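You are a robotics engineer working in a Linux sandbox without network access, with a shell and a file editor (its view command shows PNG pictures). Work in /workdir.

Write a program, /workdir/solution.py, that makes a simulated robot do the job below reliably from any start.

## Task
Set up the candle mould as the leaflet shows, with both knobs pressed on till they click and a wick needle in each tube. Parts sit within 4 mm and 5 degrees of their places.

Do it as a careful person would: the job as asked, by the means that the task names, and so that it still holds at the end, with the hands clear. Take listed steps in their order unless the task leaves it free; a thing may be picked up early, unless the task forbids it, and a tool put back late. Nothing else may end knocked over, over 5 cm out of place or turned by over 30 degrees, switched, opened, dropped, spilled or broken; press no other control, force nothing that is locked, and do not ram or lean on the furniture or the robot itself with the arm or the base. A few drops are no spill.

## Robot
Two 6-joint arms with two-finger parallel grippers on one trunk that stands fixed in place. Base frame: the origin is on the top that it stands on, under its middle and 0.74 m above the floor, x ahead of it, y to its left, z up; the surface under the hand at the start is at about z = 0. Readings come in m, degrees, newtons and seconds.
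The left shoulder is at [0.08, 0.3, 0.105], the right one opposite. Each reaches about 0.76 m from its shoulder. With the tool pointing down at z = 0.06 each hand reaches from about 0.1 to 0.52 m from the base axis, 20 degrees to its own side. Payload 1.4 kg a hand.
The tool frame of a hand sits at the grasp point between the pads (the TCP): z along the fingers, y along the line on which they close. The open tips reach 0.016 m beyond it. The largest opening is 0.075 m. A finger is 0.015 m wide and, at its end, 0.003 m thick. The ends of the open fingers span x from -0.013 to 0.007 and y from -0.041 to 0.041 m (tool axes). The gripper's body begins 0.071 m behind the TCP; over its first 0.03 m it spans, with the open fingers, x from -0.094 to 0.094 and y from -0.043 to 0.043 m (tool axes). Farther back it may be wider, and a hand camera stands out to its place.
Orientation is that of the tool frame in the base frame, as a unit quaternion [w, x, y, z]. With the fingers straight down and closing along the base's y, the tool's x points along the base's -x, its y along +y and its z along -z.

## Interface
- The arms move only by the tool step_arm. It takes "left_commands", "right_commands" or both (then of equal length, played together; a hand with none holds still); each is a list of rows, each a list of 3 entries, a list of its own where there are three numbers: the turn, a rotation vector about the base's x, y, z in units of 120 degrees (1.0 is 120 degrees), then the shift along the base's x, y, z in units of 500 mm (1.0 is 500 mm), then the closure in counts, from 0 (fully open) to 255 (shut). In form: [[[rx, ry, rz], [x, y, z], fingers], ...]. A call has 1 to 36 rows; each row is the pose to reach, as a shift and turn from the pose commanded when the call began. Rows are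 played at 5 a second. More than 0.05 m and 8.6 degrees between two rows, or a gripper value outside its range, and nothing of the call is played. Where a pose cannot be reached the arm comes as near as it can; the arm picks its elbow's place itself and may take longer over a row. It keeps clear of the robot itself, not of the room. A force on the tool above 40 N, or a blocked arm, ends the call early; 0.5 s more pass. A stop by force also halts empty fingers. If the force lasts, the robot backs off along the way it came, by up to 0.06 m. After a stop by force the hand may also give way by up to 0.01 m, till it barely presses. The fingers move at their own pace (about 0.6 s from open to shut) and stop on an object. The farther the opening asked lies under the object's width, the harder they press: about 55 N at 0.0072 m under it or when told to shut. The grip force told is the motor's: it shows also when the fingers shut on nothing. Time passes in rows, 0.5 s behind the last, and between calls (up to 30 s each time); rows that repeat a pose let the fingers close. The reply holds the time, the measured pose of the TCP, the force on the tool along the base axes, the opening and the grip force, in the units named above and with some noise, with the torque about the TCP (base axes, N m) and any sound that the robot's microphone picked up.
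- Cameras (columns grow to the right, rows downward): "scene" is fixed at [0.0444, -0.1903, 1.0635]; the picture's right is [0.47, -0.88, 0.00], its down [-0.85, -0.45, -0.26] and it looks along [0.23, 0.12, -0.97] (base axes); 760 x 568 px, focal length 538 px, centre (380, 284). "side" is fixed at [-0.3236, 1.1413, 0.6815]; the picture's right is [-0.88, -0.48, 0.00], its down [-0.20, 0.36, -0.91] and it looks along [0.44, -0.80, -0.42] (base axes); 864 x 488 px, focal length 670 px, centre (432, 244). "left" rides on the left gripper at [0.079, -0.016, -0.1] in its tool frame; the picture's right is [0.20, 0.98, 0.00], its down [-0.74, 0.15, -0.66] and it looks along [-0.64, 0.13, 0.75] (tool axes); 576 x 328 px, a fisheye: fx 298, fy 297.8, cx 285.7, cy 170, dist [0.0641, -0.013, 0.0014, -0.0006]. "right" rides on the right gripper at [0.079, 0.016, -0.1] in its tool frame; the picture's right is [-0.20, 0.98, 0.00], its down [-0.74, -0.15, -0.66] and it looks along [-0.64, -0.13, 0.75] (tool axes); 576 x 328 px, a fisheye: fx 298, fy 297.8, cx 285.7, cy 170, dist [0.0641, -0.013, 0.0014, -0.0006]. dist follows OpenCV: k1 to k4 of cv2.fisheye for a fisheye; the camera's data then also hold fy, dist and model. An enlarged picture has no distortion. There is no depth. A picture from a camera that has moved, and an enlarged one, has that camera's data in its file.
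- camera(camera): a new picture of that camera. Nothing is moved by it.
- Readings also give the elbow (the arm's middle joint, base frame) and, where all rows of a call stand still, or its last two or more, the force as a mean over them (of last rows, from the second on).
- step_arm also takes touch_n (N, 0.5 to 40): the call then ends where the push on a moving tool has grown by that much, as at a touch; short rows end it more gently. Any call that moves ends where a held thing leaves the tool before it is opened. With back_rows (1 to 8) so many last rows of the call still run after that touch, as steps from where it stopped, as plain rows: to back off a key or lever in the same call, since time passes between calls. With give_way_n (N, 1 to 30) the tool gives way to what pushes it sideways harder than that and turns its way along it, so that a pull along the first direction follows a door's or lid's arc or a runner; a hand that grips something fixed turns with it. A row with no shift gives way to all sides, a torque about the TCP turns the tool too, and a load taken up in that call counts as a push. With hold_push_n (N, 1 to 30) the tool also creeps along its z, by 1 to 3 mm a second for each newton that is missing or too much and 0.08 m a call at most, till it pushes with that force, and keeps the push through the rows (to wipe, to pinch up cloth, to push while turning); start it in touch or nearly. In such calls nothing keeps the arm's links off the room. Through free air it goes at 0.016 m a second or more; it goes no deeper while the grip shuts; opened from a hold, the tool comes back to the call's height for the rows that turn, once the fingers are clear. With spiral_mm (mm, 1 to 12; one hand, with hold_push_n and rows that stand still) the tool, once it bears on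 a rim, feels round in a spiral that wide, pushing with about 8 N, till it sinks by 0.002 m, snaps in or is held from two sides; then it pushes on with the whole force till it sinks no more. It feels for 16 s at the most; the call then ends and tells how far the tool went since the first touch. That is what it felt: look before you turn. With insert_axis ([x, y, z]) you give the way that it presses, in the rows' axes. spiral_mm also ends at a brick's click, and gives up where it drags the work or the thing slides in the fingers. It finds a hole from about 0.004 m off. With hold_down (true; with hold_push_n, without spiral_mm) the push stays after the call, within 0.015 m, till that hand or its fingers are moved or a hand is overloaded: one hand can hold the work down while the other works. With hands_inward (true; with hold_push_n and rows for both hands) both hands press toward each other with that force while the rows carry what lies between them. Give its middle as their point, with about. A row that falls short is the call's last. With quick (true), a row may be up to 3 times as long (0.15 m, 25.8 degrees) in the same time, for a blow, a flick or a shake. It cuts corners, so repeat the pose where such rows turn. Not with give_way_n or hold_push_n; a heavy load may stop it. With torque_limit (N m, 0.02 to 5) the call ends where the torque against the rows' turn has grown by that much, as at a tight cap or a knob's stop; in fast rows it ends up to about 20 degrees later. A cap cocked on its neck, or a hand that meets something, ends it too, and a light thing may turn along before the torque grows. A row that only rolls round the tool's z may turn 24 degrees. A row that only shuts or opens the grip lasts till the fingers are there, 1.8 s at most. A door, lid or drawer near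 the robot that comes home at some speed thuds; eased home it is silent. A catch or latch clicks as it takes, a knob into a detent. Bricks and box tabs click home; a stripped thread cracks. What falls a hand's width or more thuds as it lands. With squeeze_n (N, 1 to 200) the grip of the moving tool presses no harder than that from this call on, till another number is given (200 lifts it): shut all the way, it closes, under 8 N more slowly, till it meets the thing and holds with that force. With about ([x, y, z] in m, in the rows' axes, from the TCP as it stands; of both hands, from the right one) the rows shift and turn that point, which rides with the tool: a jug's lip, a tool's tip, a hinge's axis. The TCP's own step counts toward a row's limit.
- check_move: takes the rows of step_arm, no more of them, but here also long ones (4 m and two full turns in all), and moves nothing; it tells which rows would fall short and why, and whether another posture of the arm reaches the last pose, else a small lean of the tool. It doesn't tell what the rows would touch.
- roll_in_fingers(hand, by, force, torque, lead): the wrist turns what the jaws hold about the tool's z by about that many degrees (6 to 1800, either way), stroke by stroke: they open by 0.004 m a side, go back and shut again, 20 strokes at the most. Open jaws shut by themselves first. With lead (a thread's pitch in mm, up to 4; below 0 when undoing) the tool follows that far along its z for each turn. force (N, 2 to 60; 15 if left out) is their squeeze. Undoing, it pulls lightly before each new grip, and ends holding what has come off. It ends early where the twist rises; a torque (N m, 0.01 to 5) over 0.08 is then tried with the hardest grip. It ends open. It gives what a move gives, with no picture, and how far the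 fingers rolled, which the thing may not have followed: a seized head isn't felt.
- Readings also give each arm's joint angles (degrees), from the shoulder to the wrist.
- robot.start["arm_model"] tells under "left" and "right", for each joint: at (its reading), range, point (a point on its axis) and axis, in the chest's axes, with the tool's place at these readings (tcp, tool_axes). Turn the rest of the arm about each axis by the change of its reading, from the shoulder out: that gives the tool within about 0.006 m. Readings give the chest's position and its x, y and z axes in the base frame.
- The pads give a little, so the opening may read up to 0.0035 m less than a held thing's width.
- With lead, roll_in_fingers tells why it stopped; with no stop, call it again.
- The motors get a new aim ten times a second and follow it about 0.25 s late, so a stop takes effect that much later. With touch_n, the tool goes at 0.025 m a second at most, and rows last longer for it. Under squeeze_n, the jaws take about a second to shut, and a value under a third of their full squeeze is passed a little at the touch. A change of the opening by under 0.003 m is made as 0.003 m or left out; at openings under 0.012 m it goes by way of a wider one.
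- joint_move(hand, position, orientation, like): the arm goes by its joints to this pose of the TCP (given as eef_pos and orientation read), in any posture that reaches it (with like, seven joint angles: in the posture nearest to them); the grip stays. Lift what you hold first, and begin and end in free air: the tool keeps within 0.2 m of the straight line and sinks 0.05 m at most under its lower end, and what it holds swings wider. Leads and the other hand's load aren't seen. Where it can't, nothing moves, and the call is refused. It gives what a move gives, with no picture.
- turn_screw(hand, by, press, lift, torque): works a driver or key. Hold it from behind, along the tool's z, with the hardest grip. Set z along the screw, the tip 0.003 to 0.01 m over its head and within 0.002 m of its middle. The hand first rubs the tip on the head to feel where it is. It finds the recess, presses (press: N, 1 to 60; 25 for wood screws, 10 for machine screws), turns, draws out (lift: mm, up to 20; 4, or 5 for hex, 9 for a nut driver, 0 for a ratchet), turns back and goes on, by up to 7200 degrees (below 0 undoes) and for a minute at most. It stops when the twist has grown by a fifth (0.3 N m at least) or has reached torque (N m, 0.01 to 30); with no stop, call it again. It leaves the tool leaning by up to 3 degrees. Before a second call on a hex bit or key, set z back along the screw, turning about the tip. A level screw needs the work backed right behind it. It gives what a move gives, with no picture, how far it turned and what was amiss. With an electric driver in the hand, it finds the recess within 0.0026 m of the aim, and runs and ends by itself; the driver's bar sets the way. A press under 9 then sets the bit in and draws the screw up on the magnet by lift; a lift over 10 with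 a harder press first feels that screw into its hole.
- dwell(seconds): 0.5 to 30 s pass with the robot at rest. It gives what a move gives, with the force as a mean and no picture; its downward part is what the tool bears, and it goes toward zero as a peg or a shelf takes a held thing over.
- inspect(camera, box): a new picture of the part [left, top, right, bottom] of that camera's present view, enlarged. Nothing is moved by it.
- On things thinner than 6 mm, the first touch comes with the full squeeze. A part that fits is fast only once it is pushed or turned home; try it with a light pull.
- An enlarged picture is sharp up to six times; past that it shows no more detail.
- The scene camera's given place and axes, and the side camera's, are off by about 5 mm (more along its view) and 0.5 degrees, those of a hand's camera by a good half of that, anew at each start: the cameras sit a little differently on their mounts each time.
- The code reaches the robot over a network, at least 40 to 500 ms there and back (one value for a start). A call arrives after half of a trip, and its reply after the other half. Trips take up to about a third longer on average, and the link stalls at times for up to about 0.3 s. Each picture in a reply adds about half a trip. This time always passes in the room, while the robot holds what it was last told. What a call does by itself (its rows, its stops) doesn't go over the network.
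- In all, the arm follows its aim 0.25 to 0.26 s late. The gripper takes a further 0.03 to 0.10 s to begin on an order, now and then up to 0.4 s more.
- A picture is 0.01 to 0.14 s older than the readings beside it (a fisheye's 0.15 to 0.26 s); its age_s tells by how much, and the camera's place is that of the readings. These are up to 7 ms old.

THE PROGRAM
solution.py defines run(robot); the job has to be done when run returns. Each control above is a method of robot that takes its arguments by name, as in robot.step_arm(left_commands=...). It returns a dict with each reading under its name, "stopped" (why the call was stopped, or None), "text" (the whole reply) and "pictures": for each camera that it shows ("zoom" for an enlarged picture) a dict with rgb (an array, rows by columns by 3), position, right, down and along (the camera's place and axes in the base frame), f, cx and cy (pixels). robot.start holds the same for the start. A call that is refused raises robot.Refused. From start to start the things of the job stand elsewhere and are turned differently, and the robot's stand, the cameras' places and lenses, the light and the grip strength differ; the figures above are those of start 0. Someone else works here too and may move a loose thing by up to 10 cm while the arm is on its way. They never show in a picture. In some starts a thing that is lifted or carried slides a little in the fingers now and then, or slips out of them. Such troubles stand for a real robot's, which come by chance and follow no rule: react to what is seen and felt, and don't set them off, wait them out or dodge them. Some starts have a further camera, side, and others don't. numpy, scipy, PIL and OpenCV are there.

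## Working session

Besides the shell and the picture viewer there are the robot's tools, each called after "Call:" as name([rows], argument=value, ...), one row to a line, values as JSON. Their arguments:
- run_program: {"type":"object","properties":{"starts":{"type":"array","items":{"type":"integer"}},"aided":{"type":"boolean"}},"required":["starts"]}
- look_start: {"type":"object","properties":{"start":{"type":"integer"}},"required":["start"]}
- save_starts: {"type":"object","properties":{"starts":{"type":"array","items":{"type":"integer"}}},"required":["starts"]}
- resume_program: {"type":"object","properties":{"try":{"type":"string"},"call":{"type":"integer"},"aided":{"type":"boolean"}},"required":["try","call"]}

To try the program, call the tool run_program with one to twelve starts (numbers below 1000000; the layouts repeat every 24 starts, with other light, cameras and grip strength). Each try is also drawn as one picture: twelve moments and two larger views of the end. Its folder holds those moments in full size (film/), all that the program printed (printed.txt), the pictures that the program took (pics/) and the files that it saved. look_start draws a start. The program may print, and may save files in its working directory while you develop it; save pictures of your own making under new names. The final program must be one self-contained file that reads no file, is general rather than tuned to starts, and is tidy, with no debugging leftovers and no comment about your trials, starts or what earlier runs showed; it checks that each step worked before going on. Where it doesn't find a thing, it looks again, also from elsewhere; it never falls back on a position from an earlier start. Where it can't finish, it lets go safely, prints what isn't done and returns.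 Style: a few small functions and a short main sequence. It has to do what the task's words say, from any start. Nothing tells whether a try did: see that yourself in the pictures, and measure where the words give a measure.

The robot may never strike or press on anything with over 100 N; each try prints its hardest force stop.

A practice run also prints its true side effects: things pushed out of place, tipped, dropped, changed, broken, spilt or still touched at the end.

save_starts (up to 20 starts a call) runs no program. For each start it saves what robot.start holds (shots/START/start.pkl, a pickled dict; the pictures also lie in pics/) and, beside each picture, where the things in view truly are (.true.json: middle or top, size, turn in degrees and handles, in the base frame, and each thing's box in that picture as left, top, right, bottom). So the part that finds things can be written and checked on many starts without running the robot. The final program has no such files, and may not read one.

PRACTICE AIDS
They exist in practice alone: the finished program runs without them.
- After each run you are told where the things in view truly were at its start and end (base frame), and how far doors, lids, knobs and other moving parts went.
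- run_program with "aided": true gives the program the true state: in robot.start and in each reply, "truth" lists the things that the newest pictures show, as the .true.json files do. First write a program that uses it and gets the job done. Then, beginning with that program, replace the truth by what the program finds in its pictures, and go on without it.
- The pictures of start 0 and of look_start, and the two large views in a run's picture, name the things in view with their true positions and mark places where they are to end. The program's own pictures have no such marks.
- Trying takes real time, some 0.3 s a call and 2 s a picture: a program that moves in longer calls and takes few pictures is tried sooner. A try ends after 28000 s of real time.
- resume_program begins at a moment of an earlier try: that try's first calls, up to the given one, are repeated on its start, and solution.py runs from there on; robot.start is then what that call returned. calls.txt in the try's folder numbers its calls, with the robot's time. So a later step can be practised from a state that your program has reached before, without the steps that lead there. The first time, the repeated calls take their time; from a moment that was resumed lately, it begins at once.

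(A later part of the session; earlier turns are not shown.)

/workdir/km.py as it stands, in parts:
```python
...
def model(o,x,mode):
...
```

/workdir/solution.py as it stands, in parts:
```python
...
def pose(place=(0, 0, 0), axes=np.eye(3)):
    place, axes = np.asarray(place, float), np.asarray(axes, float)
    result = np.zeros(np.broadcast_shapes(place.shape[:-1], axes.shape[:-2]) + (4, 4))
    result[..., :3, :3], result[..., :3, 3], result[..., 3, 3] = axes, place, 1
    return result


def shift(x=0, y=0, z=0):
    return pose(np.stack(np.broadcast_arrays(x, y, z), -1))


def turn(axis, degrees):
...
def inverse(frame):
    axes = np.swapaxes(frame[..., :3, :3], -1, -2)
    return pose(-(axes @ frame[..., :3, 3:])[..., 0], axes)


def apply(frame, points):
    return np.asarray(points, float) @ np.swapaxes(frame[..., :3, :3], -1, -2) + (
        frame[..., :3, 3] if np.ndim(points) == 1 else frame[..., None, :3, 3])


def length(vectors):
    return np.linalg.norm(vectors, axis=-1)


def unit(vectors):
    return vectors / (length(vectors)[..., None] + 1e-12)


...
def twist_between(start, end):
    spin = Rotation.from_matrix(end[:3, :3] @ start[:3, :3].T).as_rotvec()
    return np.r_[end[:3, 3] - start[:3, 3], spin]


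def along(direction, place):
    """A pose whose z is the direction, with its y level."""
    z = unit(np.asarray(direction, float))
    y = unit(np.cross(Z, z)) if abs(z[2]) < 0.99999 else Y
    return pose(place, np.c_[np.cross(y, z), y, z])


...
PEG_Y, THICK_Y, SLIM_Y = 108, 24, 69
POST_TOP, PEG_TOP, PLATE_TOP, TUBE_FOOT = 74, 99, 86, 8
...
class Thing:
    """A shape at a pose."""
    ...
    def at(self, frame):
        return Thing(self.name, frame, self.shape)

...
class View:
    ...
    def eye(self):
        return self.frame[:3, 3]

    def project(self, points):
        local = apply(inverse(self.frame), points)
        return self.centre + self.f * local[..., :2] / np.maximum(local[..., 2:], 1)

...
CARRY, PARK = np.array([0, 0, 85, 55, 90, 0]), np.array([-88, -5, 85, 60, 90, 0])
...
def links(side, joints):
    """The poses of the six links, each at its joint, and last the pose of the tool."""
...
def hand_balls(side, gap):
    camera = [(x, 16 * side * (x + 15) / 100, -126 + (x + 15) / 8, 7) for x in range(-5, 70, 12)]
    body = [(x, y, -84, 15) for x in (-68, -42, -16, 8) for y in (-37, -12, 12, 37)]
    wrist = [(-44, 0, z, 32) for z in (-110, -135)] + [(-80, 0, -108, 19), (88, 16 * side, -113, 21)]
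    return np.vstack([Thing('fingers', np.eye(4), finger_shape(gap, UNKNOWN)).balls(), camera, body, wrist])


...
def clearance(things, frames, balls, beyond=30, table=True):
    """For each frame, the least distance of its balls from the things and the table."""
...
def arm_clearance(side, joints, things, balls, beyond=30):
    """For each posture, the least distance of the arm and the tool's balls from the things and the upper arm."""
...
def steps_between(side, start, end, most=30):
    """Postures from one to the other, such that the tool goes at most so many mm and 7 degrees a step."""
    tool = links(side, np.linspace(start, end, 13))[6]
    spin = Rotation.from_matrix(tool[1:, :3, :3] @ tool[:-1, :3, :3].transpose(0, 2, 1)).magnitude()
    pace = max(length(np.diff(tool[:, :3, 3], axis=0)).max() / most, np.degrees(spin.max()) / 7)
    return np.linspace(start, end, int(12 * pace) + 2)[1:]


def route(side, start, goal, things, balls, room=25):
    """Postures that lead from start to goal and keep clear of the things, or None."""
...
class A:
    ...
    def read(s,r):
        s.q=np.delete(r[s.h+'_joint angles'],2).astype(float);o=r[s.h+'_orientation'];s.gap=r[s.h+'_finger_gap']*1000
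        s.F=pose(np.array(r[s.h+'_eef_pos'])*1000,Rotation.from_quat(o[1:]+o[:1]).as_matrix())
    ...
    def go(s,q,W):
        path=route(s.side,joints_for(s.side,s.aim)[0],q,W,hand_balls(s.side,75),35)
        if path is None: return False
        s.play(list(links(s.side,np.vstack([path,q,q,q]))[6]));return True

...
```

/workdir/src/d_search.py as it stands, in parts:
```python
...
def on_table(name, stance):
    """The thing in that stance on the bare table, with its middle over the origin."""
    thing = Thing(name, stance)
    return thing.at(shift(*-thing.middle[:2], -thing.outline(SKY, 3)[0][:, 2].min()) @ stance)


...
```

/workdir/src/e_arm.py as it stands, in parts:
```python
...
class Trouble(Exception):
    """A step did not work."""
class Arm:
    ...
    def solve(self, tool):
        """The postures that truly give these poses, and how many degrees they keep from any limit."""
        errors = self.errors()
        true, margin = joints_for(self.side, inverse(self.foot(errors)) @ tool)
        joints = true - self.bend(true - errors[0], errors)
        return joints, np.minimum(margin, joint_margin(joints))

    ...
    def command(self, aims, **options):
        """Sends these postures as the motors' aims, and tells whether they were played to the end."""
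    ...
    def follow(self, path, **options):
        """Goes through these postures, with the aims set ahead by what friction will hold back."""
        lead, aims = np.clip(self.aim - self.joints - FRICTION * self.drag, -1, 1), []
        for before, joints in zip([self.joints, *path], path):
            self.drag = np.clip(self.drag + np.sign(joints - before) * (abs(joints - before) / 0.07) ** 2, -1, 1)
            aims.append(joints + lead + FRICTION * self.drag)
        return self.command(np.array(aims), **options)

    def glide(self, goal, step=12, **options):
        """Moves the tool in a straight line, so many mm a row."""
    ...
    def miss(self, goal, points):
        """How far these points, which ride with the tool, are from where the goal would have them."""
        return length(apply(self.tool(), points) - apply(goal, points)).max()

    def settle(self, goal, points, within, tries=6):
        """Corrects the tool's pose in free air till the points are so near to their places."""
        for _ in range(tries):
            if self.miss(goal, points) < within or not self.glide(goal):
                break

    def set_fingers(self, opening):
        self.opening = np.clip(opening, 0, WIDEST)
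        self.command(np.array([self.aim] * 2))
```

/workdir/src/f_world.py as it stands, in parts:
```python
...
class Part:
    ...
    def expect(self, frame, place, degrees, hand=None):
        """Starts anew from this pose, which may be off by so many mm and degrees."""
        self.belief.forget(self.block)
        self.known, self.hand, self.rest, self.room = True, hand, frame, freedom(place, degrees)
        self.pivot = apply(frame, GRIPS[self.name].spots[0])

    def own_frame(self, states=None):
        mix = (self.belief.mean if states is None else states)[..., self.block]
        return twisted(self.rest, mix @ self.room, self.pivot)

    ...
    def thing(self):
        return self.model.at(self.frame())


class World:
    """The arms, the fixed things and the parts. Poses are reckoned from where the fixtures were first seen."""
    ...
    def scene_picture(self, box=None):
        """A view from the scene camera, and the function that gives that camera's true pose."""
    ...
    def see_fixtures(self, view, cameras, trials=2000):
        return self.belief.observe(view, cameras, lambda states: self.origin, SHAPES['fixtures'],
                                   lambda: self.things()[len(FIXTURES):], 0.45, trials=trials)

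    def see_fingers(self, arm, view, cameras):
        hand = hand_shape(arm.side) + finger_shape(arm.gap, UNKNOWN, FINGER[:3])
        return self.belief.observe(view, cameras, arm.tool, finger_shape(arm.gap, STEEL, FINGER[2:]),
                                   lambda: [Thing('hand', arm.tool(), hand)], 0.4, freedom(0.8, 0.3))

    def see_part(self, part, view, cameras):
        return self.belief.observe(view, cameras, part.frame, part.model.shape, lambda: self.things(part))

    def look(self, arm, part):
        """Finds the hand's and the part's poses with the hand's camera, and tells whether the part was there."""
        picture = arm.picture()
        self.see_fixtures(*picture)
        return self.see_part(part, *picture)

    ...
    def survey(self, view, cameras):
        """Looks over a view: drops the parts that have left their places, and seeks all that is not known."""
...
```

```bash
cd /workdir && cat > src/g_plan.py <<'E'


# ---------------------------------------------------------------- choosing how to hold a part

class Grips:
    """The ways to hold a kind of part: poses of the tool in its axes, each with a cost.

    The fingers close across the width at one of the spots, lean by up to tilt degrees from the part's axis
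    (best by under lean), and reach by one of the depths beyond the spot.
    """

    def __init__(self, name, width, spots, tilt, lean, depths):
        self.width, self.spots = width, np.array(spots, float)
        ways = [(spot, angle, depth) for spot in self.spots for angle in range(-tilt, tilt + 1, 10) for depth in depths]
        across = turn(2, 90 if name == 'plate' else 0)
        tools = np.array([pose(spot) @ across @ turn(1, angle) @ turn(0, 180) @ shift(2, 0, depth - 16)
                          for spot, angle, depth in ways])
        costs = np.array([(length(spot - self.spots[0]) / 70) ** 2 + min(angle ** 2 / lean ** 2, 4) + 3 / depth
                          for spot, angle, depth in ways])
        clear = clearance([Thing(name, np.eye(4))], tools, hand_balls(0, width + 8), table=-1e3) > 2.3
        self.tools, self.costs = tools[clear], costs[clear]
        self.spins = turn(2, np.arange(0, 360, 180 if name == 'plate' else 15))


TUBE_SPOTS = [(0, 0, z) for z in (102, 109, 80, 55)]
PLATE_SPOTS = [(0, y, 7) for y in (0, -22, 22, -45, 45, -68, 68, -90, 90)]
GRIPS = {'plate': Grips('plate', 48, PLATE_SPOTS, 60, 45, (1.5, 4, 8)),
         'knob': Grips('knob', 25.8, [(0, 0, 21)], 180, 35, (5, 8, 12)),
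         'thick tube': Grips('thick tube', 31, TUBE_SPOTS, 130, 80, (8, 12)),
         'slim tube': Grips('slim tube', 24, TUBE_SPOTS, 130, 80, (8, 12)),
         'red needle': Grips('red needle', 14.8, [(0, 0, 101)], 110, 80, (2.5, 5, 8)),
         'blue needle': Grips('blue needle', 14.8, [(0, 0, 101)], 110, 80, (2.5, 5, 8))}
LIFT, DEAR, TOO_DEAR = 55, 7, 25


def shortfall(value, wanted, scale):
    return (np.maximum(wanted - value, 0) / scale) ** 2


class Holds:
    """For each arm and each wanted grip, the cheapest pose in which it holds the thing and can rise so far."""

    def __init__(self, arms, thing, rise, things, wanted=True):
        grips, self.arms, self.thing, self.rise = GRIPS[thing.name], arms, thing, rise
        frame = thing.frame if thing.name == 'plate' else along(thing.axis, thing.frame[:3, 3])
        tools = frame @ grips.spins @ grips.tools[:, None]
        costs = np.full((len(arms), *tools.shape[:2]), np.inf)
        level = (abs(tools[..., 2, 1]) < 0.55) & (tools[..., 2, 2] < 0.1)
        for arm, cost, fit in zip(arms, costs, np.broadcast_to(np.asarray(wanted)[..., None] & level, costs.shape)):
            joints, margin = arm.solve(shift(z=np.linspace(0, rise, 4))[:, None] @ tools[fit])
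            margin, room = margin.min(0), np.full(fit.sum(), -np.inf)
            room[margin > 2] = arm_clearance(arm.links(joints[:, margin > 2]), things,
                                             hand_balls(arm.side, grips.width + 10), 12, -4).min(0)
            cost[fit] = shortfall(room, 10, 3) + shortfall(margin, 12, 5) + (tools[fit][:, 2, 1] / 0.3) ** 2
        self.costs, self.tools = costs.min(-1), tools[np.arange(len(tools)), costs.argmin(-1)]
        self.usable = self.costs < TOO_DEAR


class Move:
    """The cheapest way to take a thing in one of the first holds and to set it down in one of the second."""

    def __init__(self, take, put):
        grips = GRIPS[take.thing.name]
        costs = grips.costs + take.costs + put.costs
        best = np.unravel_index(costs.argmin(), costs.shape)
        self.cost, self.arm, self.grip, self.rise = costs[best], take.arms[best[0]], grips.tools[best[1]], put.rise
        self.start, self.take, self.goal = take.thing.frame, take.tools[best], put.tools[best] @ inverse(self.grip)


def free_spots(name, things, count=40):
    """The thing at places on the table that have room all round them."""
    random = np.random.default_rng(0)
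    stances = [on_table(name, stance) for stance in LOOKS[name][1][:2 if name == 'knob' else 1]]
    places = random.uniform([150, -330, 0], [430, 330, 360], (30 * count, 3))
    spots = [stances[k % len(stances)] for k in range(len(places))]
    frames = shift(*places.T[:2]) @ turn(2, places[:, 2]) @ np.array([spot.frame for spot in spots])
    room = clearance(things, frames, stances[0].balls(), 60, -1e3)
    return [stances[0].at(frames[k]) for k in np.argsort(-np.minimum(room, 45), kind='stable')[:count] if room[k] > 15]


def detour(take, put, things):
    """The first of two moves that bring a thing to its goal by way of the table, with the cost of both."""
    options = []
    for spot in free_spots(take.thing.name, things):
        between = Holds(take.arms, spot, LIFT, things, take.usable | put.usable)
        options.append(Move(take, between))
        options[-1].cost += Move(between, put).cost
        if options[-1].cost < take.costs.min() + put.costs.min() + 5:
            break
    return min(options, key=lambda move: move.cost, default=None)
E
cat > src/h_job.py <<'E'


# ---------------------------------------------------------------- handling the parts

# the leaflet's steps: the kind of part, its place on the base, and the height from which it slides into that place
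STEPS = ([('plate', shift(0, 0, POST_TOP), PEG_TOP - POST_TOP)]
         + [('knob', shift(0, y, PLATE_TOP), PEG_TOP - PLATE_TOP) for y in (PEG_Y, -PEG_Y)]
         + [(name, shift(0, sign * y, TUBE_FOOT), PLATE_TOP - TUBE_FOOT)
            for name, y in (('thick tube', THICK_Y), ('slim tube', SLIM_Y)) for sign in (1, -1)]
         + [(name, shift(0, sign * y, TUBE_FOOT + 33), 85)
            for name, y in (('red needle', THICK_Y), ('blue needle', SLIM_Y)) for sign in (1, -1)])


def load_of(world, arm):
    return next((part for part in world.parts if part.hand is arm), None)


def steps_up(arm, joints, things, balls):
    """Postures that raise the tool straight up from these joints, as long as it needs and gains room by that."""
    path, margin = arm.solve(shift(z=np.arange(0, 61, 12)) @ arm.links(joints)[6])
    room = arm_clearance(arm.links(path), things, balls, 40)
    useful = (margin[1:] > 3) & (room[1:] > room[:-1] - 1) & (room[:-1] < 35)
    return np.vstack([joints, path[1:1 + np.cumprod(useful).sum()]])


def travel(world, arm, posture):
    """Takes the arm, with its load, through free air to that posture."""
    load, balls = load_of(world, arm), hand_balls(arm.side, max(arm.gap, arm.opening))
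    if load:
        own = load.model.balls()
        balls = np.vstack([balls, np.c_[apply(load.own_frame(), own[:, :3]), own[:, 3]]])
    things = world.things(arm, load)
    out, back = (steps_up(arm, joints, things, balls) for joints in (arm.joints, posture))
    for room in (25, 12):
        path = route(arm, out[-1], back[-1], things, balls, room)
        if path is not None:
            if not arm.follow(np.vstack([out, path, back[::-1]])):
                raise Trouble('the arm was stopped on its way')
            return
    raise Trouble('there is no free way')


def travel_to(world, arm, tool):
    posture, margin = arm.solve(tool)
    if margin < 0:
        raise Trouble('a pose is out of reach')
    travel(world, arm, posture)


def park(world, arms, posture=PARK):
    for arm in arms:
        if abs(arm.joints - posture).max() > 3:
            travel(world, arm, posture)


def viewpoints(world, arm, targets, count):
    """Unlike postures, well clear of everything, in which the hand's camera sees one of the targets."""
    postures = np.random.default_rng(0).uniform([-75, -35, 35, -50, 30, -100], [75, 75, 150, 80, 150, 100], (30000, 6))
    tools = arm.links(postures)[6]
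    sights = targets[:, None] - apply(tools, [79, 16 * arm.side, -100])
    aimed = (unit(sights) * (tools[:, :3, :3] @ unit(np.array([-0.45, -0.1 * arm.side, 0.9])))).sum(-1) > 0.9
    postures = postures[(aimed & (length(sights) < 340)).any(0) & (tools[:, 2, 3] > 170) & (tools[:, 2, 2] < -0.3)][:400]
    postures = postures[arm_clearance(arm.links(postures), world.things(arm), hand_balls(arm.side, WIDEST), 50) > 45]
    chosen = [CARRY]
    while len(postures) and len(chosen) <= count:
        apart = length(postures[:, None] - chosen).min(1)
        chosen.append(postures[apart.argmax() if chosen[1:] else apart.argmin()])
    return chosen[1:]


def calibrate(world, arm):
    """Learns how the arm differs from its readings, by looking at the fixtures and at its own fingers."""
    looks = 0
    for posture in viewpoints(world, arm, np.array([thing.middle for thing in world.fixtures[:3]]), 10):
        travel(world, arm, posture)
        picture = arm.picture()
        world.see_fingers(arm, *picture)
        looks += world.see_fixtures(*picture, 2000 if looks else 8000)
        if looks == 4:
            return park(world, [arm])
    raise Trouble(f'the {arm.name} hand could not be located')


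def best_opening(world, arm, part, tool, spare):
    """The opening, of those that leave so much to spare round the part, that keeps the most room on both sides."""
    width, frames = GRIPS[part.name].width, shift(z=np.arange(0, LIFT, 10)) @ tool
    return width + max(spare, key=lambda more: min(more / 2, clearance(
        world.things(arm, part), frames, hand_balls(arm.side, width + more), 15, -1e3).min()))


def take(world, part, move):
    """Comes over the part, looks where it truly lies, grips it and lifts it."""
    arm, relative = move.arm, inverse(move.start) @ move.take
    arm.set_fingers(best_opening(world, arm, part, move.take, (8, 11, 14, 18, 24)))
    travel_to(world, arm, shift(z=LIFT) @ move.take)
    part.expect(part.frame(), [3, 3, 1], 3)
    for height in (LIFT, 22):
        arm.glide(shift(z=height) @ part.frame() @ relative)
        if not world.look(arm, part):
            arm.glide(shift(z=LIFT) @ move.take)
            part.known = False
            raise Trouble(f'the {part.name} is not where it was')
    tool = part.frame() @ relative
    arm.settle(shift(z=22) @ tool, np.zeros((1, 3)), 0.8)
    arm.glide(shift(z=3) @ tool, 6)
    arm.settle(tool, np.zeros((1, 3)), 0.8, 3)
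    arm.set_fingers(0)
    if not -4.5 < arm.gap - GRIPS[part.name].width < 1.5:
        raise Trouble(f'the fingers missed the {part.name}')
    part.expect(inverse(move.grip), [2, 0.7, 2], [1.5, 3, 1.5], arm)
    arm.glide(shift(z=LIFT) @ tool)


def check_load(world, part):
    """Looks how the part lies in the fingers."""
    arm = part.hand
    picture = arm.picture()
    world.see_fixtures(*picture)
    for scale in (1, 3.5):
        part.expect(part.own_frame(), [2 * scale, 0.7, 2 * scale], [1.5, 3 * scale, 1.5], arm)
        if world.see_part(part, *picture):
            return
    raise Trouble(f'the {part.name} is not seen in the hand')


def line_up(world, part, goal, within):
    """Brings the held part to a pose in free air, looking again after each correction."""
    arm, ends = part.hand, np.array([[0, PEG_Y, 0], [0, -PEG_Y, 0]] if part.name == 'plate' else [0 * Z, 30 * Z])
    for attempt in range(6):
        tool, points = goal @ inverse(part.own_frame()), apply(part.own_frame(), ends)
        if attempt and arm.miss(tool, points) < within:
            return
        arm.settle(tool, points, 0.7 * within)
        check_load(world, part)


def put(world, part, move, entry):
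    """Carries the held part over its goal, lines it up, lowers it there and lets go."""
    arm, goal = part.hand, move.goal
    check_load(world, part)
    travel_to(world, arm, shift(z=move.rise) @ goal @ inverse(part.own_frame()))
    check_load(world, part)
    line_up(world, part, shift(z=entry + 3) @ goal, 0.8 if part.name in ('plate', 'knob') else 1.5)
    tool = goal @ inverse(part.own_frame())
    arm.glide(shift(z=entry - 6) @ tool, 3)
    arm.glide(tool, 5)
    if part.name == 'knob':
        for _ in range(4):
            arm.command(arm.solve(shift(z=-2) @ arm.links(arm.aim)[6])[0][None])
        arm.command(arm.joints[None])
    arm.set_fingers(best_opening(world, arm, part, tool, (8, 11, 14)))
    part.expect(goal, [1, 1, 3], 1.5)
    arm.glide(shift(z=min(move.rise, LIFT)) @ tool)
    world.look(arm, part)


def plan(world, part, goal, rise):
    things = world.things(part, *world.arms)
    take_holds = Holds(world.arms, part.thing(), LIFT, things)
    put_holds = Holds(world.arms, part.model.at(goal), rise, things)
    move = Move(take_holds, put_holds)
    if move.cost > take_holds.costs.min() + put_holds.costs.min() + DEAR:
        other = detour(take_holds, put_holds, things)
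        if other and other.cost + 2 < move.cost:
            return other
    return move


def install(world, name, place, entry):
    goal = world.origin @ place
    while True:
        parts = [part for part in world.parts if part.name == name and part.known and part.slot is None]
        if not parts:
            raise Trouble(f'no {name} was found')
        part, move = min(((part, plan(world, part, goal, entry + 14)) for part in parts), key=lambda pair: pair[1].cost)
        if move.cost > 2 * TOO_DEAR:
            raise Trouble(f'there is no way to hold the {name}')
        park(world, [arm for arm in world.arms if arm is not move.arm])
        take(world, part, move)
        direct = length(move.goal[:3, 3] - goal[:3, 3]) < 1
        put(world, part, move, entry if direct else 10)
        if direct:
            part.slot = goal
            return


def run(robot):
    world = World(robot)
    for arm in world.arms:
        arm.follow(np.vstack([steps_between(arm.side, arm.joints, CARRY), steps_between(arm.side, CARRY, PARK)]))
    world.survey(*world.scene_picture())
    if not all(part.known for part in world.parts):
        park(world, world.arms, CARRY)
        world.survey(*world.scene_picture())
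        park(world, world.arms)
    for arm in world.arms:
        calibrate(world, arm)
    for step in STEPS:
        install(world, *step)
    park(world, world.arms)
E
cat > hooks.py <<'E'


# ======================= development hooks
import time as _time, traceback as _tb, os as _os
from PIL import Image as _Image
np.set_printoptions(precision=1, suppress=True, linewidth=220)
_S = dict(n=0, truth={}, world=None, t0=_time.time(), depth=0, last=None)
_KIND = {'rack plate': 'plate', 'black knob': 'knob', 'thick mould tube': 'thick tube', 'slim mould tube': 'slim tube', 'red wick needle': 'red needle', 'blue wick needle': 'blue needle'}
_LOG = open('log.txt', 'w')
def _log(*a): print('  ' * _S['depth'] + ' '.join(str(x) for x in a), file=_LOG, flush=True)
class _Robot:
    def __init__(s, r): s.r = r; s.start = r.start; s.Refused = r.Refused; s.calls = 0
    def __getattr__(s, k):
        def f(**kw):
            o = getattr(s.r, k)(**kw); s.calls += 1
            if o.get('truth'): _S['last'] = o['truth']
            extra = [l for l in o['text'].split('\n') if any(w in l for w in ('reach', 'sound', 'heard', 'click', 'thud', 'spiral', 'push'))]
            if o.get('stopped') or extra: _log('!! call', s.calls, k, o.get('stopped'), extra)
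            return o
        return f
def _true_err(part):
    T = _S['last']
    if not T or 'shift' not in _S: return ''
    m = apply(_S['shift'], part.thing().middle); c = [t for t in T if _KIND.get(t['name']) == part.name]
    if not c: return ''
    t = min(c, key=lambda t: length(np.array(t['centre']) * 1000 - m))
    return 'err %s true %s yaw %s tilt %s' % (m - np.array(t['centre']) * 1000, apply(inverse(_S['shift'] @ _S['world'].origin), np.array(t['centre']) * 1000), t['yaw'], t['tilt'])
def _say(a):
    if isinstance(a, Part): return a.name + str(apply(inverse(_S['world'].origin), a.thing().middle).round()) if a.known else a.name
    if isinstance(a, Arm): return a.name
    if isinstance(a, Move): return 'move(%s cost %.1f lean %.0f at %s)' % (a.arm.name, a.cost, np.degrees(np.arctan2(-a.grip[:2, 2].sum(), -a.grip[2, 2])), a.grip[:3, 3])
    if isinstance(a, (str, int, float)): return str(a)
    return ''
def _trace(name, owner=None):
    f = getattr(owner, name) if owner else globals()[name]
    def g(*a, **k):
        _log('>', name, *[_say(x) for x in a], 'call', _S['robot'].calls, 't%.0f' % (_time.time() - _S['t0'])); _S['depth'] += 1
        try:
            r = f(*a, **k)
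            if isinstance(r, Move): _log('=', _say(r))
            return r
        except Trouble as e: _log('TROUBLE', e); raise
        finally: _S['depth'] -= 1
    setattr(owner, name, g) if owner else globals().__setitem__(name, g)
for _n in TRACE if 'TRACE' in globals() else ('calibrate', 'take', 'put', 'plan', 'detour', 'install', 'line_up', 'park', 'recover', 'press', 'clear_the_way', 'look_round', 'set_down', 'slide_in', 'in_place'):
    if _n in globals(): _trace(_n)
_trace('survey', World)
_Fit = Fit
class Fit(_Fit):
    def __init__(s, *a, **k): _Fit.__init__(s, *a, **k); _S['fit'] = s
def _draw(view, fit):
    im = view.__dict__.setdefault('_im', view.rgb.copy())
    if '_n' not in view.__dict__: _S['n'] += 1; view._n = _S['n']
    if hasattr(fit, 'found') and len(fit.found) == len(fit.edges.points):
        for p, ok in zip(fit.edges.view.project(fit.edges.points), fit.found):
            cv2.circle(im, tuple(np.round(p * 16).astype(int).tolist()), 13, (0, 255, 0) if ok else (255, 0, 255), -1, cv2.LINE_AA, 4)
    _Image.fromarray(im).save('v%03d.jpg' % view._n, quality=88)
    return view._n
def _seen(name):
    f = getattr(World, name)
    def g(w, *a, **k):
        view = next(x for x in a if isinstance(x, View)); part = a[0] if isinstance(a[0], Part) else None
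        before = [x.tool() for x in w.arms]; p0 = part.frame() if part else None
        r = f(w, *a, **k); fit = _S['fit']; n = _draw(view, fit)
        d = max((twist_between(b, x.tool()) for b, x in zip(before, w.arms)), key=length)
        if part: d = twist_between(p0 @ pose(part.model.middle), part.frame() @ pose(part.model.middle))
        _log('v%d' % n, name[4:], part.name if part else '', 'ok' if r else 'FAIL', 'q%.2f' % fit.quality, 'len%.0f' % fit.seen, 'moved', d[:3], np.degrees(d[3:]), _true_err(part) if part else '')
        return r
    setattr(World, name, g)
for _n in ('see_fixtures', 'see_part', 'see_fingers'): _seen(_n)
_ff = World.find_fixtures
def _find_fixtures(w, view):
    _ff(w, view); _S['world'] = w; T = _S['robot'].start.get('truth')
    if T and w.fixtures:
        sl = np.mean([t['centre'] for t in _S['last'] if t['name'].startswith('slim')], 0) * 1000
        _S['shift'] = shift(sl[0] + 21, sl[1] - 260, 0) @ inverse(w.origin)
World.find_fixtures = _find_fixtures
_glide = Arm.glide
def _g(a, goal, *x, **k):
    s = twist_between(a.tool(), goal); r = _glide(a, goal, *x, **k); d = twist_between(goal, a.tool())
    _log('glide', s[:3], 'off', d[:3], np.degrees(d[3:]), 'F', np.array(a.reply[a.name + '_force']), 'gap %.1f' % a.gap, 'call', _S['robot'].calls); return r
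Arm.glide = _g
_cmd = Arm.command
def _c(a, aims, **k):
    r = _cmd(a, aims, **k)
    if len(aims) <= 2 and not _tb.extract_stack()[-2].name == 'follow':
        _log('cmd', _tb.extract_stack()[-2].name, 'lag', (links(a.side, a.joints)[6] - links(a.side, a.aim)[6])[:3, 3], 'z %.1f' % a.tool()[2, 3], 'F', np.array(a.reply[a.name + '_force']), 'gap %.1f' % a.gap, 'call', _S['robot'].calls)
    return r
Arm.command = _c
_run = run
def run(robot):
    _S['robot'] = _Robot(robot)
    try: _run(_S['robot'])
    except Exception: _log(_tb.format_exc()); print(_tb.format_exc()[-400:])
    _log('end t%.0f' % (_time.time() - _S['t0']))
E
cat > mk.sh <<'E'
#!/bin/bash
cd /workdir; cat src/[a-z]_*.py > solution.py; [ "$1" = final ] || cat hooks.py >> solution.py; python -c "import ast;ast.parse(open('solution.py').read())" && wc -l solution.py
E
chmod +x mk.sh; ./mk.sh
```

```text
1428 solution.py
```

Call:
run_program(starts=[1], aided=true)

```text
start 1: the program ran to its end; ended at 236 s after 155 calls; force stops 0; side effects: none; picture: runs/011_start1/film.png
truly, at the start (base frame, m): rack plate middle [0.149, -0.117, 0.006], turned 120.0 degrees; slim mould tube middle [0.308, 0.192, 0.067], turned -90.0 degrees; blue wick needle middle [0.346, -0.33, 0.062], turned -90.0 degrees; slim mould tube middle [0.308, 0.128, 0.067], turned -90.0 degrees; blue wick needle middle [0.346, -0.394, 0.062], turned -90.0 degrees; thick mould tube middle [0.216, 0.194, 0.016], turned -18.0 degrees; red wick needle middle [0.183, -0.427, 0.011], turned -107.0 degrees; thick mould tube middle [0.279, 0.075, 0.015], turned -98.0 degrees; red wick needle middle [0.291, -0.531, 0.011], turned 80.0 degrees; black knob middle [0.42, -0.089, 0.015], turned -10.0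 degrees; black knob middle [0.382, -0.24, 0.015], turned -151.0 degrees; candle mould leaflet middle [0.588, -0.234, 0.133], turned -80.0 degrees
truly, at the end (base frame, m): rack plate middle [0.33, -0.101, 0.081], turned 90.0 degrees; slim mould tube middle [0.308, 0.192, 0.067], turned -90.0 degrees; blue wick needle middle [0.346, -0.33, 0.062], turned -90.0 degrees; slim mould tube middle [0.308, 0.128, 0.067], turned -90.0 degrees; blue wick needle middle [0.346, -0.394, 0.062], turned -90.0 degrees; thick mould tube middle [0.216, 0.194, 0.016], turned -18.0 degrees; red wick needle middle [0.183, -0.427, 0.011], turned -107.0 degrees; thick mould tube middle [0.279, 0.075, 0.015], turned -98.0 degrees; red wick needle middle [0.291, -0.531, 0.011], turned 80.0 degrees; black knob middle [0.33, 0.008, 0.104], turned -85.0 degrees; black knob middle [0.382, -0.24, 0.015], turned -151.0 degrees; candle mould leaflet middle [0.588, -0.234, 0.133], turned -80.0 degrees
rld, *step)
    ~~~~~~~^^^^^^^^^^^^^^
  File "solution.py", line 1372, in g
    r = f(*a, **k)
  File "solution.py", line 1312, in install
    take(world, part, move)
    ~~~~^^^^^^^^^^^^^^^^^^^
  File "solution.py", line 1372, in g
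    r = f(*a, **k)
  File "solution.py", line 1235, in take
    raise Trouble(f'the {part.name} is not where it was')
<run_path>.Trouble: the knob is not where it was
```

```bash
cd /workdir && cut -c1-200 runs/011_start1/log.txt | head -150
```

```text
> survey    call 6 t4
  v1 fixtures  ok q0.79 len3920 moved [ 0.  0. -0.] [ 0.  0. -0.] 
  v1 part plate ok q1.00 len1251 moved [ 0.  0. -0.] [ 0.1 -0.2  0. ] err [-0.4 -0.3  0.1] true [-180.  -17.    6.] yaw 120.0 tilt 0
  v1 part thick tube ok q0.76 len403 moved [ 0.  -0.1  0.2] [-0.  -0.2 -0.1] err [-1.1  0.2  0.6] true [-50. 175.  15.] yaw -98.0 tilt 90
  v1 part thick tube ok q0.78 len320 moved [-0.2  0.  -1.7] [-2.   0.6  0.2] err [-0.9 -0.2 -2.2] true [-113.  294.   16.] yaw -18.0 tilt 90
  v1 part knob ok q0.96 len143 moved [-0.1 -0.1  0. ] [-0.3  0.3 -0. ] err [-1.  -0.6  0. ] true [91. 11. 15.] yaw -10.0 tilt 0
  v1 part knob ok q0.74 len119 moved [-0.1 -0.   0. ] [ 0.2 -0.1  0. ] err [-0.8 -0.4  0. ] true [  53. -140.   15.] yaw -151.0 tilt 0
  v1 part slim tube ok q1.00 len164 moved [0.1 0.4 0.1] [ 0.3 -0.1  0. ] err [0.1 0.6 0.2] true [-21. 228.  67.] yaw -90.0 tilt 0
  v1 part slim tube ok q0.78 len164 moved [-0.  -0.7 -0.1] [-0.6  0.   0. ] err [ 0.  -0.9  0. ] true [-21. 292.  67.] yaw -90.0 tilt 0
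  v1 part red needle ok q0.89 len440 moved [-0.2 -0.  -0.9] [ 0.3  1.  -0.1] err [-2.2 -0.2 -1. ] true [-146. -327.   11.] yaw -107.0 tilt 80
  v1 part red needle ok q0.88 len432 moved [-1.5  1.1  5.3] [ 1.6  6.6 -1. ] err [-0.3  0.5  5.2] true [ -38. -431.   11.] yaw 80.0 tilt 80
  v1 part blue needle ok q0.85 len272 moved [1.7 0.7 0.3] [ 1.3 -3.1  0.1] err [0.6 0.5 0.3] true [  17. -230.   62.] yaw -90.0 tilt 3
  v1 part blue needle ok q0.69 len251 moved [-0.3 -0.4  0. ] [-0.6  0.3 -0. ] err [-1.6 -0.7  0. ] true [  17. -294.   62.] yaw -90.0 tilt 3
> calibrate  left call 6 t24
  v2 fingers  ok q0.85 len287 moved [-0. -0.  0.] [-0. -0. -0.] 
  v2 fixtures  ok q0.78 len1390 moved [-4.   1.   1.9] [ 0.7 -2.3 -1.5] 
  v3 fingers  ok q0.80 len288 moved [ 0.   0.3 -0.1] [-0.  -0.1  0. ] 
  v3 fixtures  ok q0.84 len2310 moved [-6.3 -2.6 -3.1] [-0.1  0.  -0.3] 
  v4 fingers  ok q0.80 len285 moved [-0.2  0.2 -0.1] [ 0.  0. -0.] 
  v4 fixtures  ok q0.79 len2570 moved [-1.  -1.   0.2] [-0.1 -0.2 -0.1] 
  v5 fingers  ok q0.80 len285 moved [-0. -0.  0.] [-0. -0. -0.] 
  v5 fixtures  ok q0.74 len2386 moved [-0.1  0.2 -0.4] [0.1 0.  0.1] 
  > park   call 21 t37
> calibrate  right call 23 t38
  v6 fingers  ok q0.84 len285 moved [0. 0. 0.] [ 0. -0. -0.] 
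  v6 fixtures  ok q0.77 len878 moved [ 0.5  0.7 12.2] [-0.8 -4.9  1.1] 
  v7 fingers  ok q0.82 len283 moved [ 0.1 -0.4  0.4] [ 0.  -0.1 -0. ] 
  v7 fixtures  ok q0.86 len1255 moved [-14.7  -1.3  -0.6] [1.  0.5 0.7] 
  v8 fingers  ok q0.84 len285 moved [ 0.4 -0.2  0.3] [-0. -0.  0.] 
  v8 fixtures  ok q0.77 len1498 moved [-2.4  3.3 -1.7] [0.5 0.6 0. ] 
  v9 fingers  ok q0.84 len285 moved [-0.  0.  0.] [0. 0. 0.] 
  v9 fixtures  ok q0.82 len2242 moved [-0.3 -0.1 -1. ] [-0.1  0.2 -0.1] 
  > park   call 37 t48
> install  plate  25 call 39 t50
  > plan  plate[-180.  -17.    6.]  39 call 39 t50
    = move(right cost 2.7 lean 20 at [-0.   6.8 19.9])
  > park   call 39 t51
  > take  plate[-180.  -17.    6.] move(right cost 2.7 lean 20 at [-0.   6.8 19.9]) call 39 t51
    cmd set_fingers lag [ 0.2  0.9 -0.7] z 268.6 F [ 0.1 -0.2  0.1] gap 71.9 call 40
    glide [-1.4 -2.7 -2. ] off [ 0.2 -1.3  0.2] [ 0.   0.  -0.3] F [-1.4 -0.6 -1. ] gap 71.9 call 43
    v10 fixtures  ok q0.65 len1185 moved [-0.9  2.2  1.3] [0.6 0.1 0.2] 
    v10 part plate ok q0.99 len1035 moved [0.9 0.1 0.2] [-0.4 -0.2 -0. ] err [ 0.5 -0.2  0.3] true [-180.  -17.    6.] yaw 120.0 tilt 0
    glide [  2.   -0.6 -34. ] off [ 0.6  1.  -0.5] [ 0.   0.2 -0.2] F [-0.3  0.2  1.2] gap 71.9 call 46
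    v11 fixtures  ok q0.59 len791 moved [-0.1  0.1  0.1] [0. 0. 0.] 
    v11 part plate ok q0.98 len1048 moved [-0.   0.2 -0.1] [-0.   0.1 -0. ] err [ 0.4 -0.   0.4] true [-180.  -17.    6.] yaw 120.0 tilt 0
    glide [-0.3 -0.9  0.4] off [-0.8 -0.9 -0.7] [-0.4  0.   0.6] F [1.5 1.4 1.4] gap 71.9 call 49
    glide [0.8 0.9 0.7] off [ 0.7  1.5 -0. ] [ 0.4 -0.  -0.6] F [-0.2  1.5  0.4] gap 71.9 call 50
    glide [-0.7 -1.5  0. ] off [-0.2 -1.8  0.1] [-0.2 -0.1  0.2] F [-0.1  0.4 -1.3] gap 71.9 call 51
    glide [ 0.2  1.8 -0.1] off [0.5 1.9 0.8] [ 0.2  0.4 -0.2] F [ 0.3 -0.3 -0.4] gap 71.9 call 52
    glide [-0.5 -1.9 -0.8] off [ 1.   0.  -0.8] [-0.  -0.6  0.4] F [ 1.4  0.6 -0.2] gap 71.9 call 53
    glide [-1.  -0.   0.8] off [-1.6 -1.  -0.2] [-0.1  0.5 -0.4] F [ 0.4 -0.5  0. ] gap 71.9 call 54
    glide [  1.6   1.  -18.8] off [ 1.3 -0.  -1.4] [ 0.1 -0.1  0.1] F [ 0.1  0.1 -0.4] gap 71.9 call 55
    glide [-1.3  0.  -1.6] off [-0.7  0.2  0.1] [-0.1  0.1 -0.1] F [1.3 1.2 0. ] gap 71.9 call 56
    cmd set_fingers lag [0.2 0.2 0.3] z 20.1 F [0.3 0.2 1.7] gap 47.3 call 57
    glide [ 0.8  0.2 55.2] off [ 0.1 -0.2  1.7] [-0.2 -0.1  0.2] F [-0.1 -0.5 -3. ] gap 47.3 call 58
  > put  plate[-179.  -17.   63.] move(right cost 2.7 lean 20 at [-0.   6.8 19.9]) 25 call 58 t58
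    v12 fixtures  ok q0.65 len1083 moved [ 0.2  0.  -0. ] [-0. -0. -0.] 
    v12 part plate ok q0.95 len889 moved [-0.7  0.4  0.1] [ 0.1 -0.1  0.3] err [-0.1  0.3  0.1] true [-180.  -17.   63.] yaw 121.0 tilt 0
    v13 fixtures  ok q0.69 len762 moved [-0.4  0.9 -0.1] [-0.   0.   0.1] 
    v13 part plate ok q0.93 len988 moved [-0.2 -0.5  0.1] [-0.  -0.2 -0. ] err [-0.8  0.1 -0.6] true [  0.   0. 119.] yaw 90.0 tilt 0
    > line_up  plate[ -1.   0. 118.]  0.8 call 63 t62
      glide [  0.8  -0.1 -10.3] off [ 0.3  0.4 -0.8] [-0. -0. -0.] F [ 1.   0.6 -1.1] gap 47.3 call 64
      glide [-0.3 -0.4  0.8] off [-1.7 -1.  -0.1] [-0.2  0.1  0.1] F [1.8 1.5 0.7] gap 47.3 call 65
      glide [1.7 1.  0.1] off [1.1 1.9 0.4] [ 0.2 -0.1  0.1] F [-1.6 -1.8 -2.7] gap 47.3 call 66
      glide [-1.1 -1.9 -0.4] off [-0.8 -1.2 -1.5] [-0.   0.1  0. ] F [1.2 0.2 0.6] gap 47.3 call 67
      glide [0.8 1.2 1.5] off [-0.4  0.   1.3] [0.  0.  0.1] F [-1.3 -0.2 -1.1] gap 47.3 call 68
      glide [ 0.4 -0.  -1.3] off [ 1.7  0.9 -0.4] [-0.1 -0.2 -0.3] F [ 1.2 -0.6  0.4] gap 47.3 call 69
      v14 fixtures  ok q0.64 len772 moved [ 0.2 -0.2  0.1] [ 0.  -0.  -0.1] 
      v14 part plate ok q0.93 len991 moved [0.1 0.2 0. ] [ 0.1 -0.1 -0. ] err [-0.9  0.7 -0.2] true [  3.   0. 108.] yaw 90.0 tilt 0
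      glide [-1.9 -0.7  0.3] off [-2.  -1.6 -0.3] [0.  0.5 0.2] F [ 1.2  0.7 -1.1] gap 47.3 call 72
      glide [2.  1.6 0.3] off [1.6 0.9 3.2] [ 0.2 -0.5 -0.4] F [-0.3 -1.2 -1.9] gap 47.3 call 73
      glide [-1.6 -0.9 -3.2] off [-0.8  1.  -1.6] [0.1 0.2 0.5] F [0.5 0.4 0.2] gap 47.3 call 74
      glide [ 0.8 -1.   1.6] off [ 0.5 -0.3 -0.9] [-0.  -0.1  0. ] F [ 1.9  1.1 -0.7] gap 47.3 call 75
      glide [-0.5  0.3  0.9] off [-0.3 -1.4  1.1] [-0.1 -0.2 -0.3] F [-0.4  0.1 -1.6] gap 47.3 call 76
      glide [ 0.3  1.4 -1.1] off [-0.5  0.5  0.6] [0.  0.2 0.1] F [-1.6 -0.3 -1.6] gap 47.3 call 77
      v15 fixtures  ok q0.65 len799 moved [ 0.3 -0.2  0.2] [ 0.  -0.1 -0.1] 
      v15 part plate ok q0.91 len991 moved [-0.  -0.1 -0.2] [ 0.  0. -0.] err [-0.8  0.1  0.1] true [  1.   0. 108.] yaw 90.0 tilt 0
    glide [-0.3 -0.1 -9. ] off [ 0.5  0.6 -0.8] [0.1 0.1 0. ] F [ 0.9 -0.4  0.3] gap 47.3 call 80
    glide [ -0.5  -0.6 -18.2] off [ 0.6 -0.6  1. ] [ 0.2 -0.6 -0.2] F [1.1 2.  0.8] gap 47.3 call 81
    cmd set_fingers lag [ 0.1 -0.2 -0.3] z 94.9 F [0.1 0.9 0. ] gap 62.3 call 82
    glide [-0.4  0.4 38.1] off [-0.4 -0.5 -0.7] [-0.1  0.1  0.1] F [-0.4 -0.7 -2.3] gap 62.3 call 83
    v16 fixtures  ok q0.79 len1647 moved [-0.4  0.   0. ] [0. 0. 0.] 
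    v16 part plate ok q0.97 len1027 moved [ 0.4 -0.4  0.9] [ 0.1 -0.1 -0.3] err [-0.6  0.6 -0. ] true [ 1. -1. 81.] yaw 90.0 tilt 0
> install  knob  13 call 85 t71
  > plan  knob[90. 10. 15.]  27 call 85 t71
    = move(right cost 0.7 lean 20 at [ 4.6  0.  27.8])
  > plan  knob[  52. -140.   15.]  27 call 85 t72
    = move(right cost 5.8 lean 20 at [ 5.6  0.  30.7])
  > park   call 85 t74
  > take  knob[90. 10. 15.] move(right cost 0.7 lean 20 at [ 4.6  0.  27.8]) call 85 t74
    cmd set_fingers lag [-0.2 -1.2 -1.5] z 132.5 F [-0.5 -0.4  0. ] gap 49.3 call 86
    glide [-0.2 -1.8 -2. ] off [ 0.1 -0.2  0.1] [ 0.1 -0.1 -0.1] F [2.9 1.7 1. ] gap 49.3 call 88
    v17 fixtures  ok q0.73 len1192 moved [-0.9  0.  -0.3] [-0.1  0.2  0.1] 
    v17 part knob ok q0.97 len203 moved [-0.3  0.7 -0.3] [ 0.2 -0.2  0. ] err [-1.4  0.1 -0.2] true [91. 11. 15.] yaw -10.0 tilt 0
    glide [  0.4   1.6 -32.7] off [1.4 0.9 0.4] [-0.3  0.3 -0.2] F [0.5 0.3 0.6] gap 49.3 call 91
    v18 fixtures  ok q0.69 len1092 moved [-0.1 -0.7 -0.6] [-0.   0.1 -0.1] 
    v18 part knob ok q0.98 len207 moved [-0.1  0.4 -0.1] [-0.  0. -0.] err [-1.4  0.3 -0.4] true [91. 11. 15.] yaw -10.0 tilt 0
    glide [-1.3  0.4  0.8] off [ 0.2 -0.2 -2.8] [ 0.1 -0.  -0. ] F [0.7 0.1 0. ] gap 49.3 call 94
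    glide [-0.2  0.2  2.8] off [-0.2 -0.4  2.2] [ 0.1 -0.1  0.3] F [-0.2 -0.6 -0.6] gap 49.3 call 95
    glide [ 0.2  0.4 -2.2] off [ 0.5 -0.5  0. ] [-0.1 -0.3 -0.1] F [-0.8 -1.   1.3] gap 49.3 call 96
    glide [ -0.5   0.5 -19. ] off [-0.6 -0.   1.1] [ 0.  -0.1 -0.2] F [-0.7 -0.1 -0.1] gap 49.3 call 97
    glide [ 0.6  0.  -4.1] off [-0.6  0.6 -0.4] [-0.1  0.1  0.2] F [ 0.3 -0.7  1.7] gap 49.3 call 98
    glide [ 0.6 -0.6  0.4] off [-0.2  1.  -0.1] [0.2 0.  0.2] F [ 0.8  0.3 -0.6] gap 49.3 call 99
    glide [ 0.2 -1.   0.1] off [ 1.3 -1.6 -0.5] [ 0.1 -0.  -0.1] F [-0.8  0.7  0.1] gap 49.3 call 100
    cmd set_fingers lag [ 0.1  0.5 -0.7] z 26.7 F [ 0.8  0.3 -0.1] gap 24.4 call 101
    glide [-1.1  1.7 55.7] off [ 0.1  0.3 -0.6] [-0.4  0.2  0.3] F [-1.  -0.7 -1.9] gap 24.4 call 102
  > put  knob[90. 11. 69.] move(right cost 0.7 lean 20 at [ 4.6  0.  27.8]) 13 call 102 t80
    v19 fixtures  ok q0.68 len1068 moved [-0.6  0.1 -0.2] [-0.   0.1  0. ] 
    v19 part knob ok q0.91 len137 moved [-0.3  1.5  0.4] [ 0. -0. -0.] err [-0.4  1.2 -0. ] true [89. 12. 70.] yaw -10.0 tilt 1
    v20 fixtures  ok q0.74 len1852 moved [-0.3 -0.2  0.1] [ 0.   0.1 -0. ] 
    v20 part knob ok q0.93 len139 moved [0.1 0.1 0. ] [ 0.2 -0.1 -0. ] err [ 1.   0.4 -0.2] true [ -1. 107. 129.] yaw -85.0 tilt 0
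    > line_up  knob[ -0. 107. 129.]  0.8 call 107 t84
      glide [  0.1   0.8 -11.7] off [ 1.2 -0.7  1.4] [-0.1  0.   0. ] F [-0.6 -1.3 -0.3] gap 24.4 call 108
      glide [-1.2  0.7 -1.4] off [-1.2  1.5 -0.8] [-0.3 -0.2  0.1] F [0.3 0.  0.9] gap 24.4 call 109
      glide [ 1.2 -1.5  0.8] off [-2.   1.6 -1.2] [0.1 0.1 0.4] F [2.1 2.2 1. ] gap 24.4 call 110
      glide [ 2.  -1.6  1.2] off [ 0.2 -1.3 -0.8] [-0.2  0.  -0.1] F [2.  1.9 0.9] gap 24.4 call 111
      glide [-0.2  1.3  0.8] off [ 1.  -1.8  0.4] [ 0.1  0.  -0.3] F [-1.4 -1.8 -0.5] gap 24.4 call 112
      glide [-1.   1.8 -0.4] off [-0.1  1.3  1.1] [ 0.  -0.1  0. ] F [-1.3 -1.6 -0.3] gap 24.4 call 113
      v21 fixtures  ok q0.74 len1791 moved [-0.2 -0.2  0. ] [-0.  0. -0.] 
      v21 part knob ok q0.97 len140 moved [ 0.2 -0.1  0.1] [-0.1  0.   0. ] err [ 0.9 -0.1  0.2] true [ -1. 109. 118.] yaw -85.0 tilt 0
      glide [ 0.1 -0.9 -1.2] off [-0.2  0.5 -2.1] [-0.   0.1  0.2] F [2.  1.9 0.9] gap 24.4 call 116
      glide [ 0.2 -0.5  2.1] off [ 0.3 -0.6  1.1] [ 0.1 -0.2 -0.2] F [2.  2.2 0.8] gap 24.4 call 117
      glide [-0.3  0.6 -1.1] off [-1.5  0.7  1.3] [0.1 0.  0.1] F [1.6 0.9 1.5] gap 24.4 call 118
      glide [ 1.5 -0.7 -1.3] off [ 1.9 -0.1 -1.8] [-0.3 -0.1 -0. ] F [-0.2  0.5  0.9] gap 24.4 call 119
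      glide [-1.9  0.1  1.8] off [-2.  -1.4 -1.6] [ 0.   0.5 -0.3] F [1.4 2.8 1.1] gap 24.4 call 120
      glide [2.  1.4 1.6] off [0.9 0.6 3.3] [-0.1 -0.5  0.1] F [-0.5 -1.7 -1.3] gap 24.4 call 121
      v22 fixtures  ok q0.75 len1814 moved [-0.1 -0.2 -0. ] [-0.  0. -0.] 
      v22 part knob ok q0.96 len138 moved [-0.2  0.2 -0.1] [ 0.1  0.  -0. ] err [0.8 0.5 0.2] true [  0. 108. 120.] yaw -85.0 tilt 0
      glide [-0.7 -0.5 -3.2] off [-0.7  3.  -0.3] [0.5 0.2 0.3] F [0.  0.  0.8] gap 24.4 call 124
      glide [ 0.7 -3.   0.3] off [-1.4 -1.7 -3.1] [-0.4  0.2 -0.2] F [-0.7 -1.4 -0.6] gap 24.4 call 125
      glide [1.4 1.7 3.1] off [1.6 0.1 3.2] [ 0.1 -0.2  0.2] F [-0.5 -2.6 -0.7] gap 24.4 call 126
      glide [-1.6 -0.1 -3.2] off [ 0.6 -0.4 -1.2] [ 0.3 -0.2 -0. ] F [0.3 1.5 0. ] gap 24.4 call 127
      glide [-0.6  0.4  1.2] off [-0.4 -1.   2.7] [-0.1  0.2 -0. ] F [1.1 0.3 0.3] gap 24.4 call 128
      glide [ 0.4  1.  -2.7] off [ 2.4 -0.1  1. ] [ 0.3 -0.4 -0.3] F [1.4 1.9 0.9] gap 24.4 call 129
      v23 fixtures  ok q0.74 len1789 moved [-0.2 -0.1 -0.2] [-0.  0.  0.] 
      v23 part knob ok q0.96 len138 moved [ 0.1 -0.1  0. ] [-0.1 -0.   0. ] err [0.1 0.3 0.1] true [  1. 108. 117.] yaw -86.0 tilt 0
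      glide [-1.  -0.3 -0. ] off [-1.8 -1.5 -1. ] [-0.4  0.4  0.1] F [ 0.3  0.8 -0.2] gap 24.4 call 132
      glide [1.8 1.5 1. ] off [2.4 3.1 3. ] [ 0.7 -0.6  0.1] F [-1.  -1.2 -0.9] gap 24.4 call 133
      glide [-2.4 -3.1 -3. ] off [-1.  -1.1  0.4] [-0.4  0.3  0.1] F [ 0.5  1.6 -0.2] gap 24.4 call 134
      glide [ 1.   1.1 -0.4] off [-0.9 -0.3 -3.2] [-0.1 -0.  -0. ] F [1.5 2.2 0.9] gap 24.4 call 135
      glide [0.9 0.3 3.2] off [0.1 0.2 0.4] [-0.   0.2  0.3] F [-1.6 -1.5 -1.1] gap 24.4 call 136
      v24 fixtures  ok q0.75 len1791 moved [-0.3 -0.1  0. ] [-0.  0.  0.] 
      v24 part knob ok q0.96 len138 moved [-0.1  0.1  0.1] [ 0.  -0.1 -0. ] err [ 0.8  0.2 -0.4] true [ -1. 108. 118.] yaw -85.0 tilt 0
    glide [ 0.2 -0.2 -9.6] off [ 1.5 -0.1 -1.6] [ 0.  -0.3 -0.1] F [1.4 2.1 0.9] gap 24.4 call 139
    glide [-1.5  0.1 -5.4] off [0.7 0.3 2.4] [ 0.5 -0.5 -0.1] F [ 0.7 -0.3  2.3] gap 24.4 call 140
    cmd put lag [ 1.7 -0.4  2.8] z 115.8 F [1.4 1.4 2.2] gap 24.4 call 141
    cmd put lag [ 2.  -0.4  4.5] z 115.5 F [1.3 0.4 3.6] gap 24.4 call 142
    cmd put lag [ 2.1 -0.6  6.6] z 115.8 F [1.1 1.5 3.8] gap 24.4 call 143
    cmd put lag [ 1.9 -0.2  8.3] z 115.5 F [1.3 0.5 4.1] gap 24.4 call 144
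    cmd put lag [ 0.6 -0.5  0.2] z 115.8 F [-0.2 -0.5 -0.2] gap 24.4 call 145
```

```bash
cd /workdir && cat > exp6.py <<'E'

import pickle
def run(robot):
    w=World(robot);out=[]
    for a in w.arms:
        q=np.array([-30,5,88,62,80,10.])
        a.follow(np.vstack([steps_between(a.side,a.joints,CARRY),steps_between(a.side,CARRY,q)]));L=[]
        for d in list(np.r_[0:1.3:.12,1.2:-1.3:-.12,-1.2:0:.12])+[0,0,0,.6,.6,.6,-.6,-.6,-.6,2,2,-2,-2]:
            a.command((q+d)[None]);L.append(np.r_[d,a.joints-q,a.reply[a.name+'_force']])
        out.append(np.array(L))
    pickle.dump(out,open('exp6.pkl','wb'))
E
cat src/[a-f]_*.py exp6.py > solution.py
```

```text
(no output)
```

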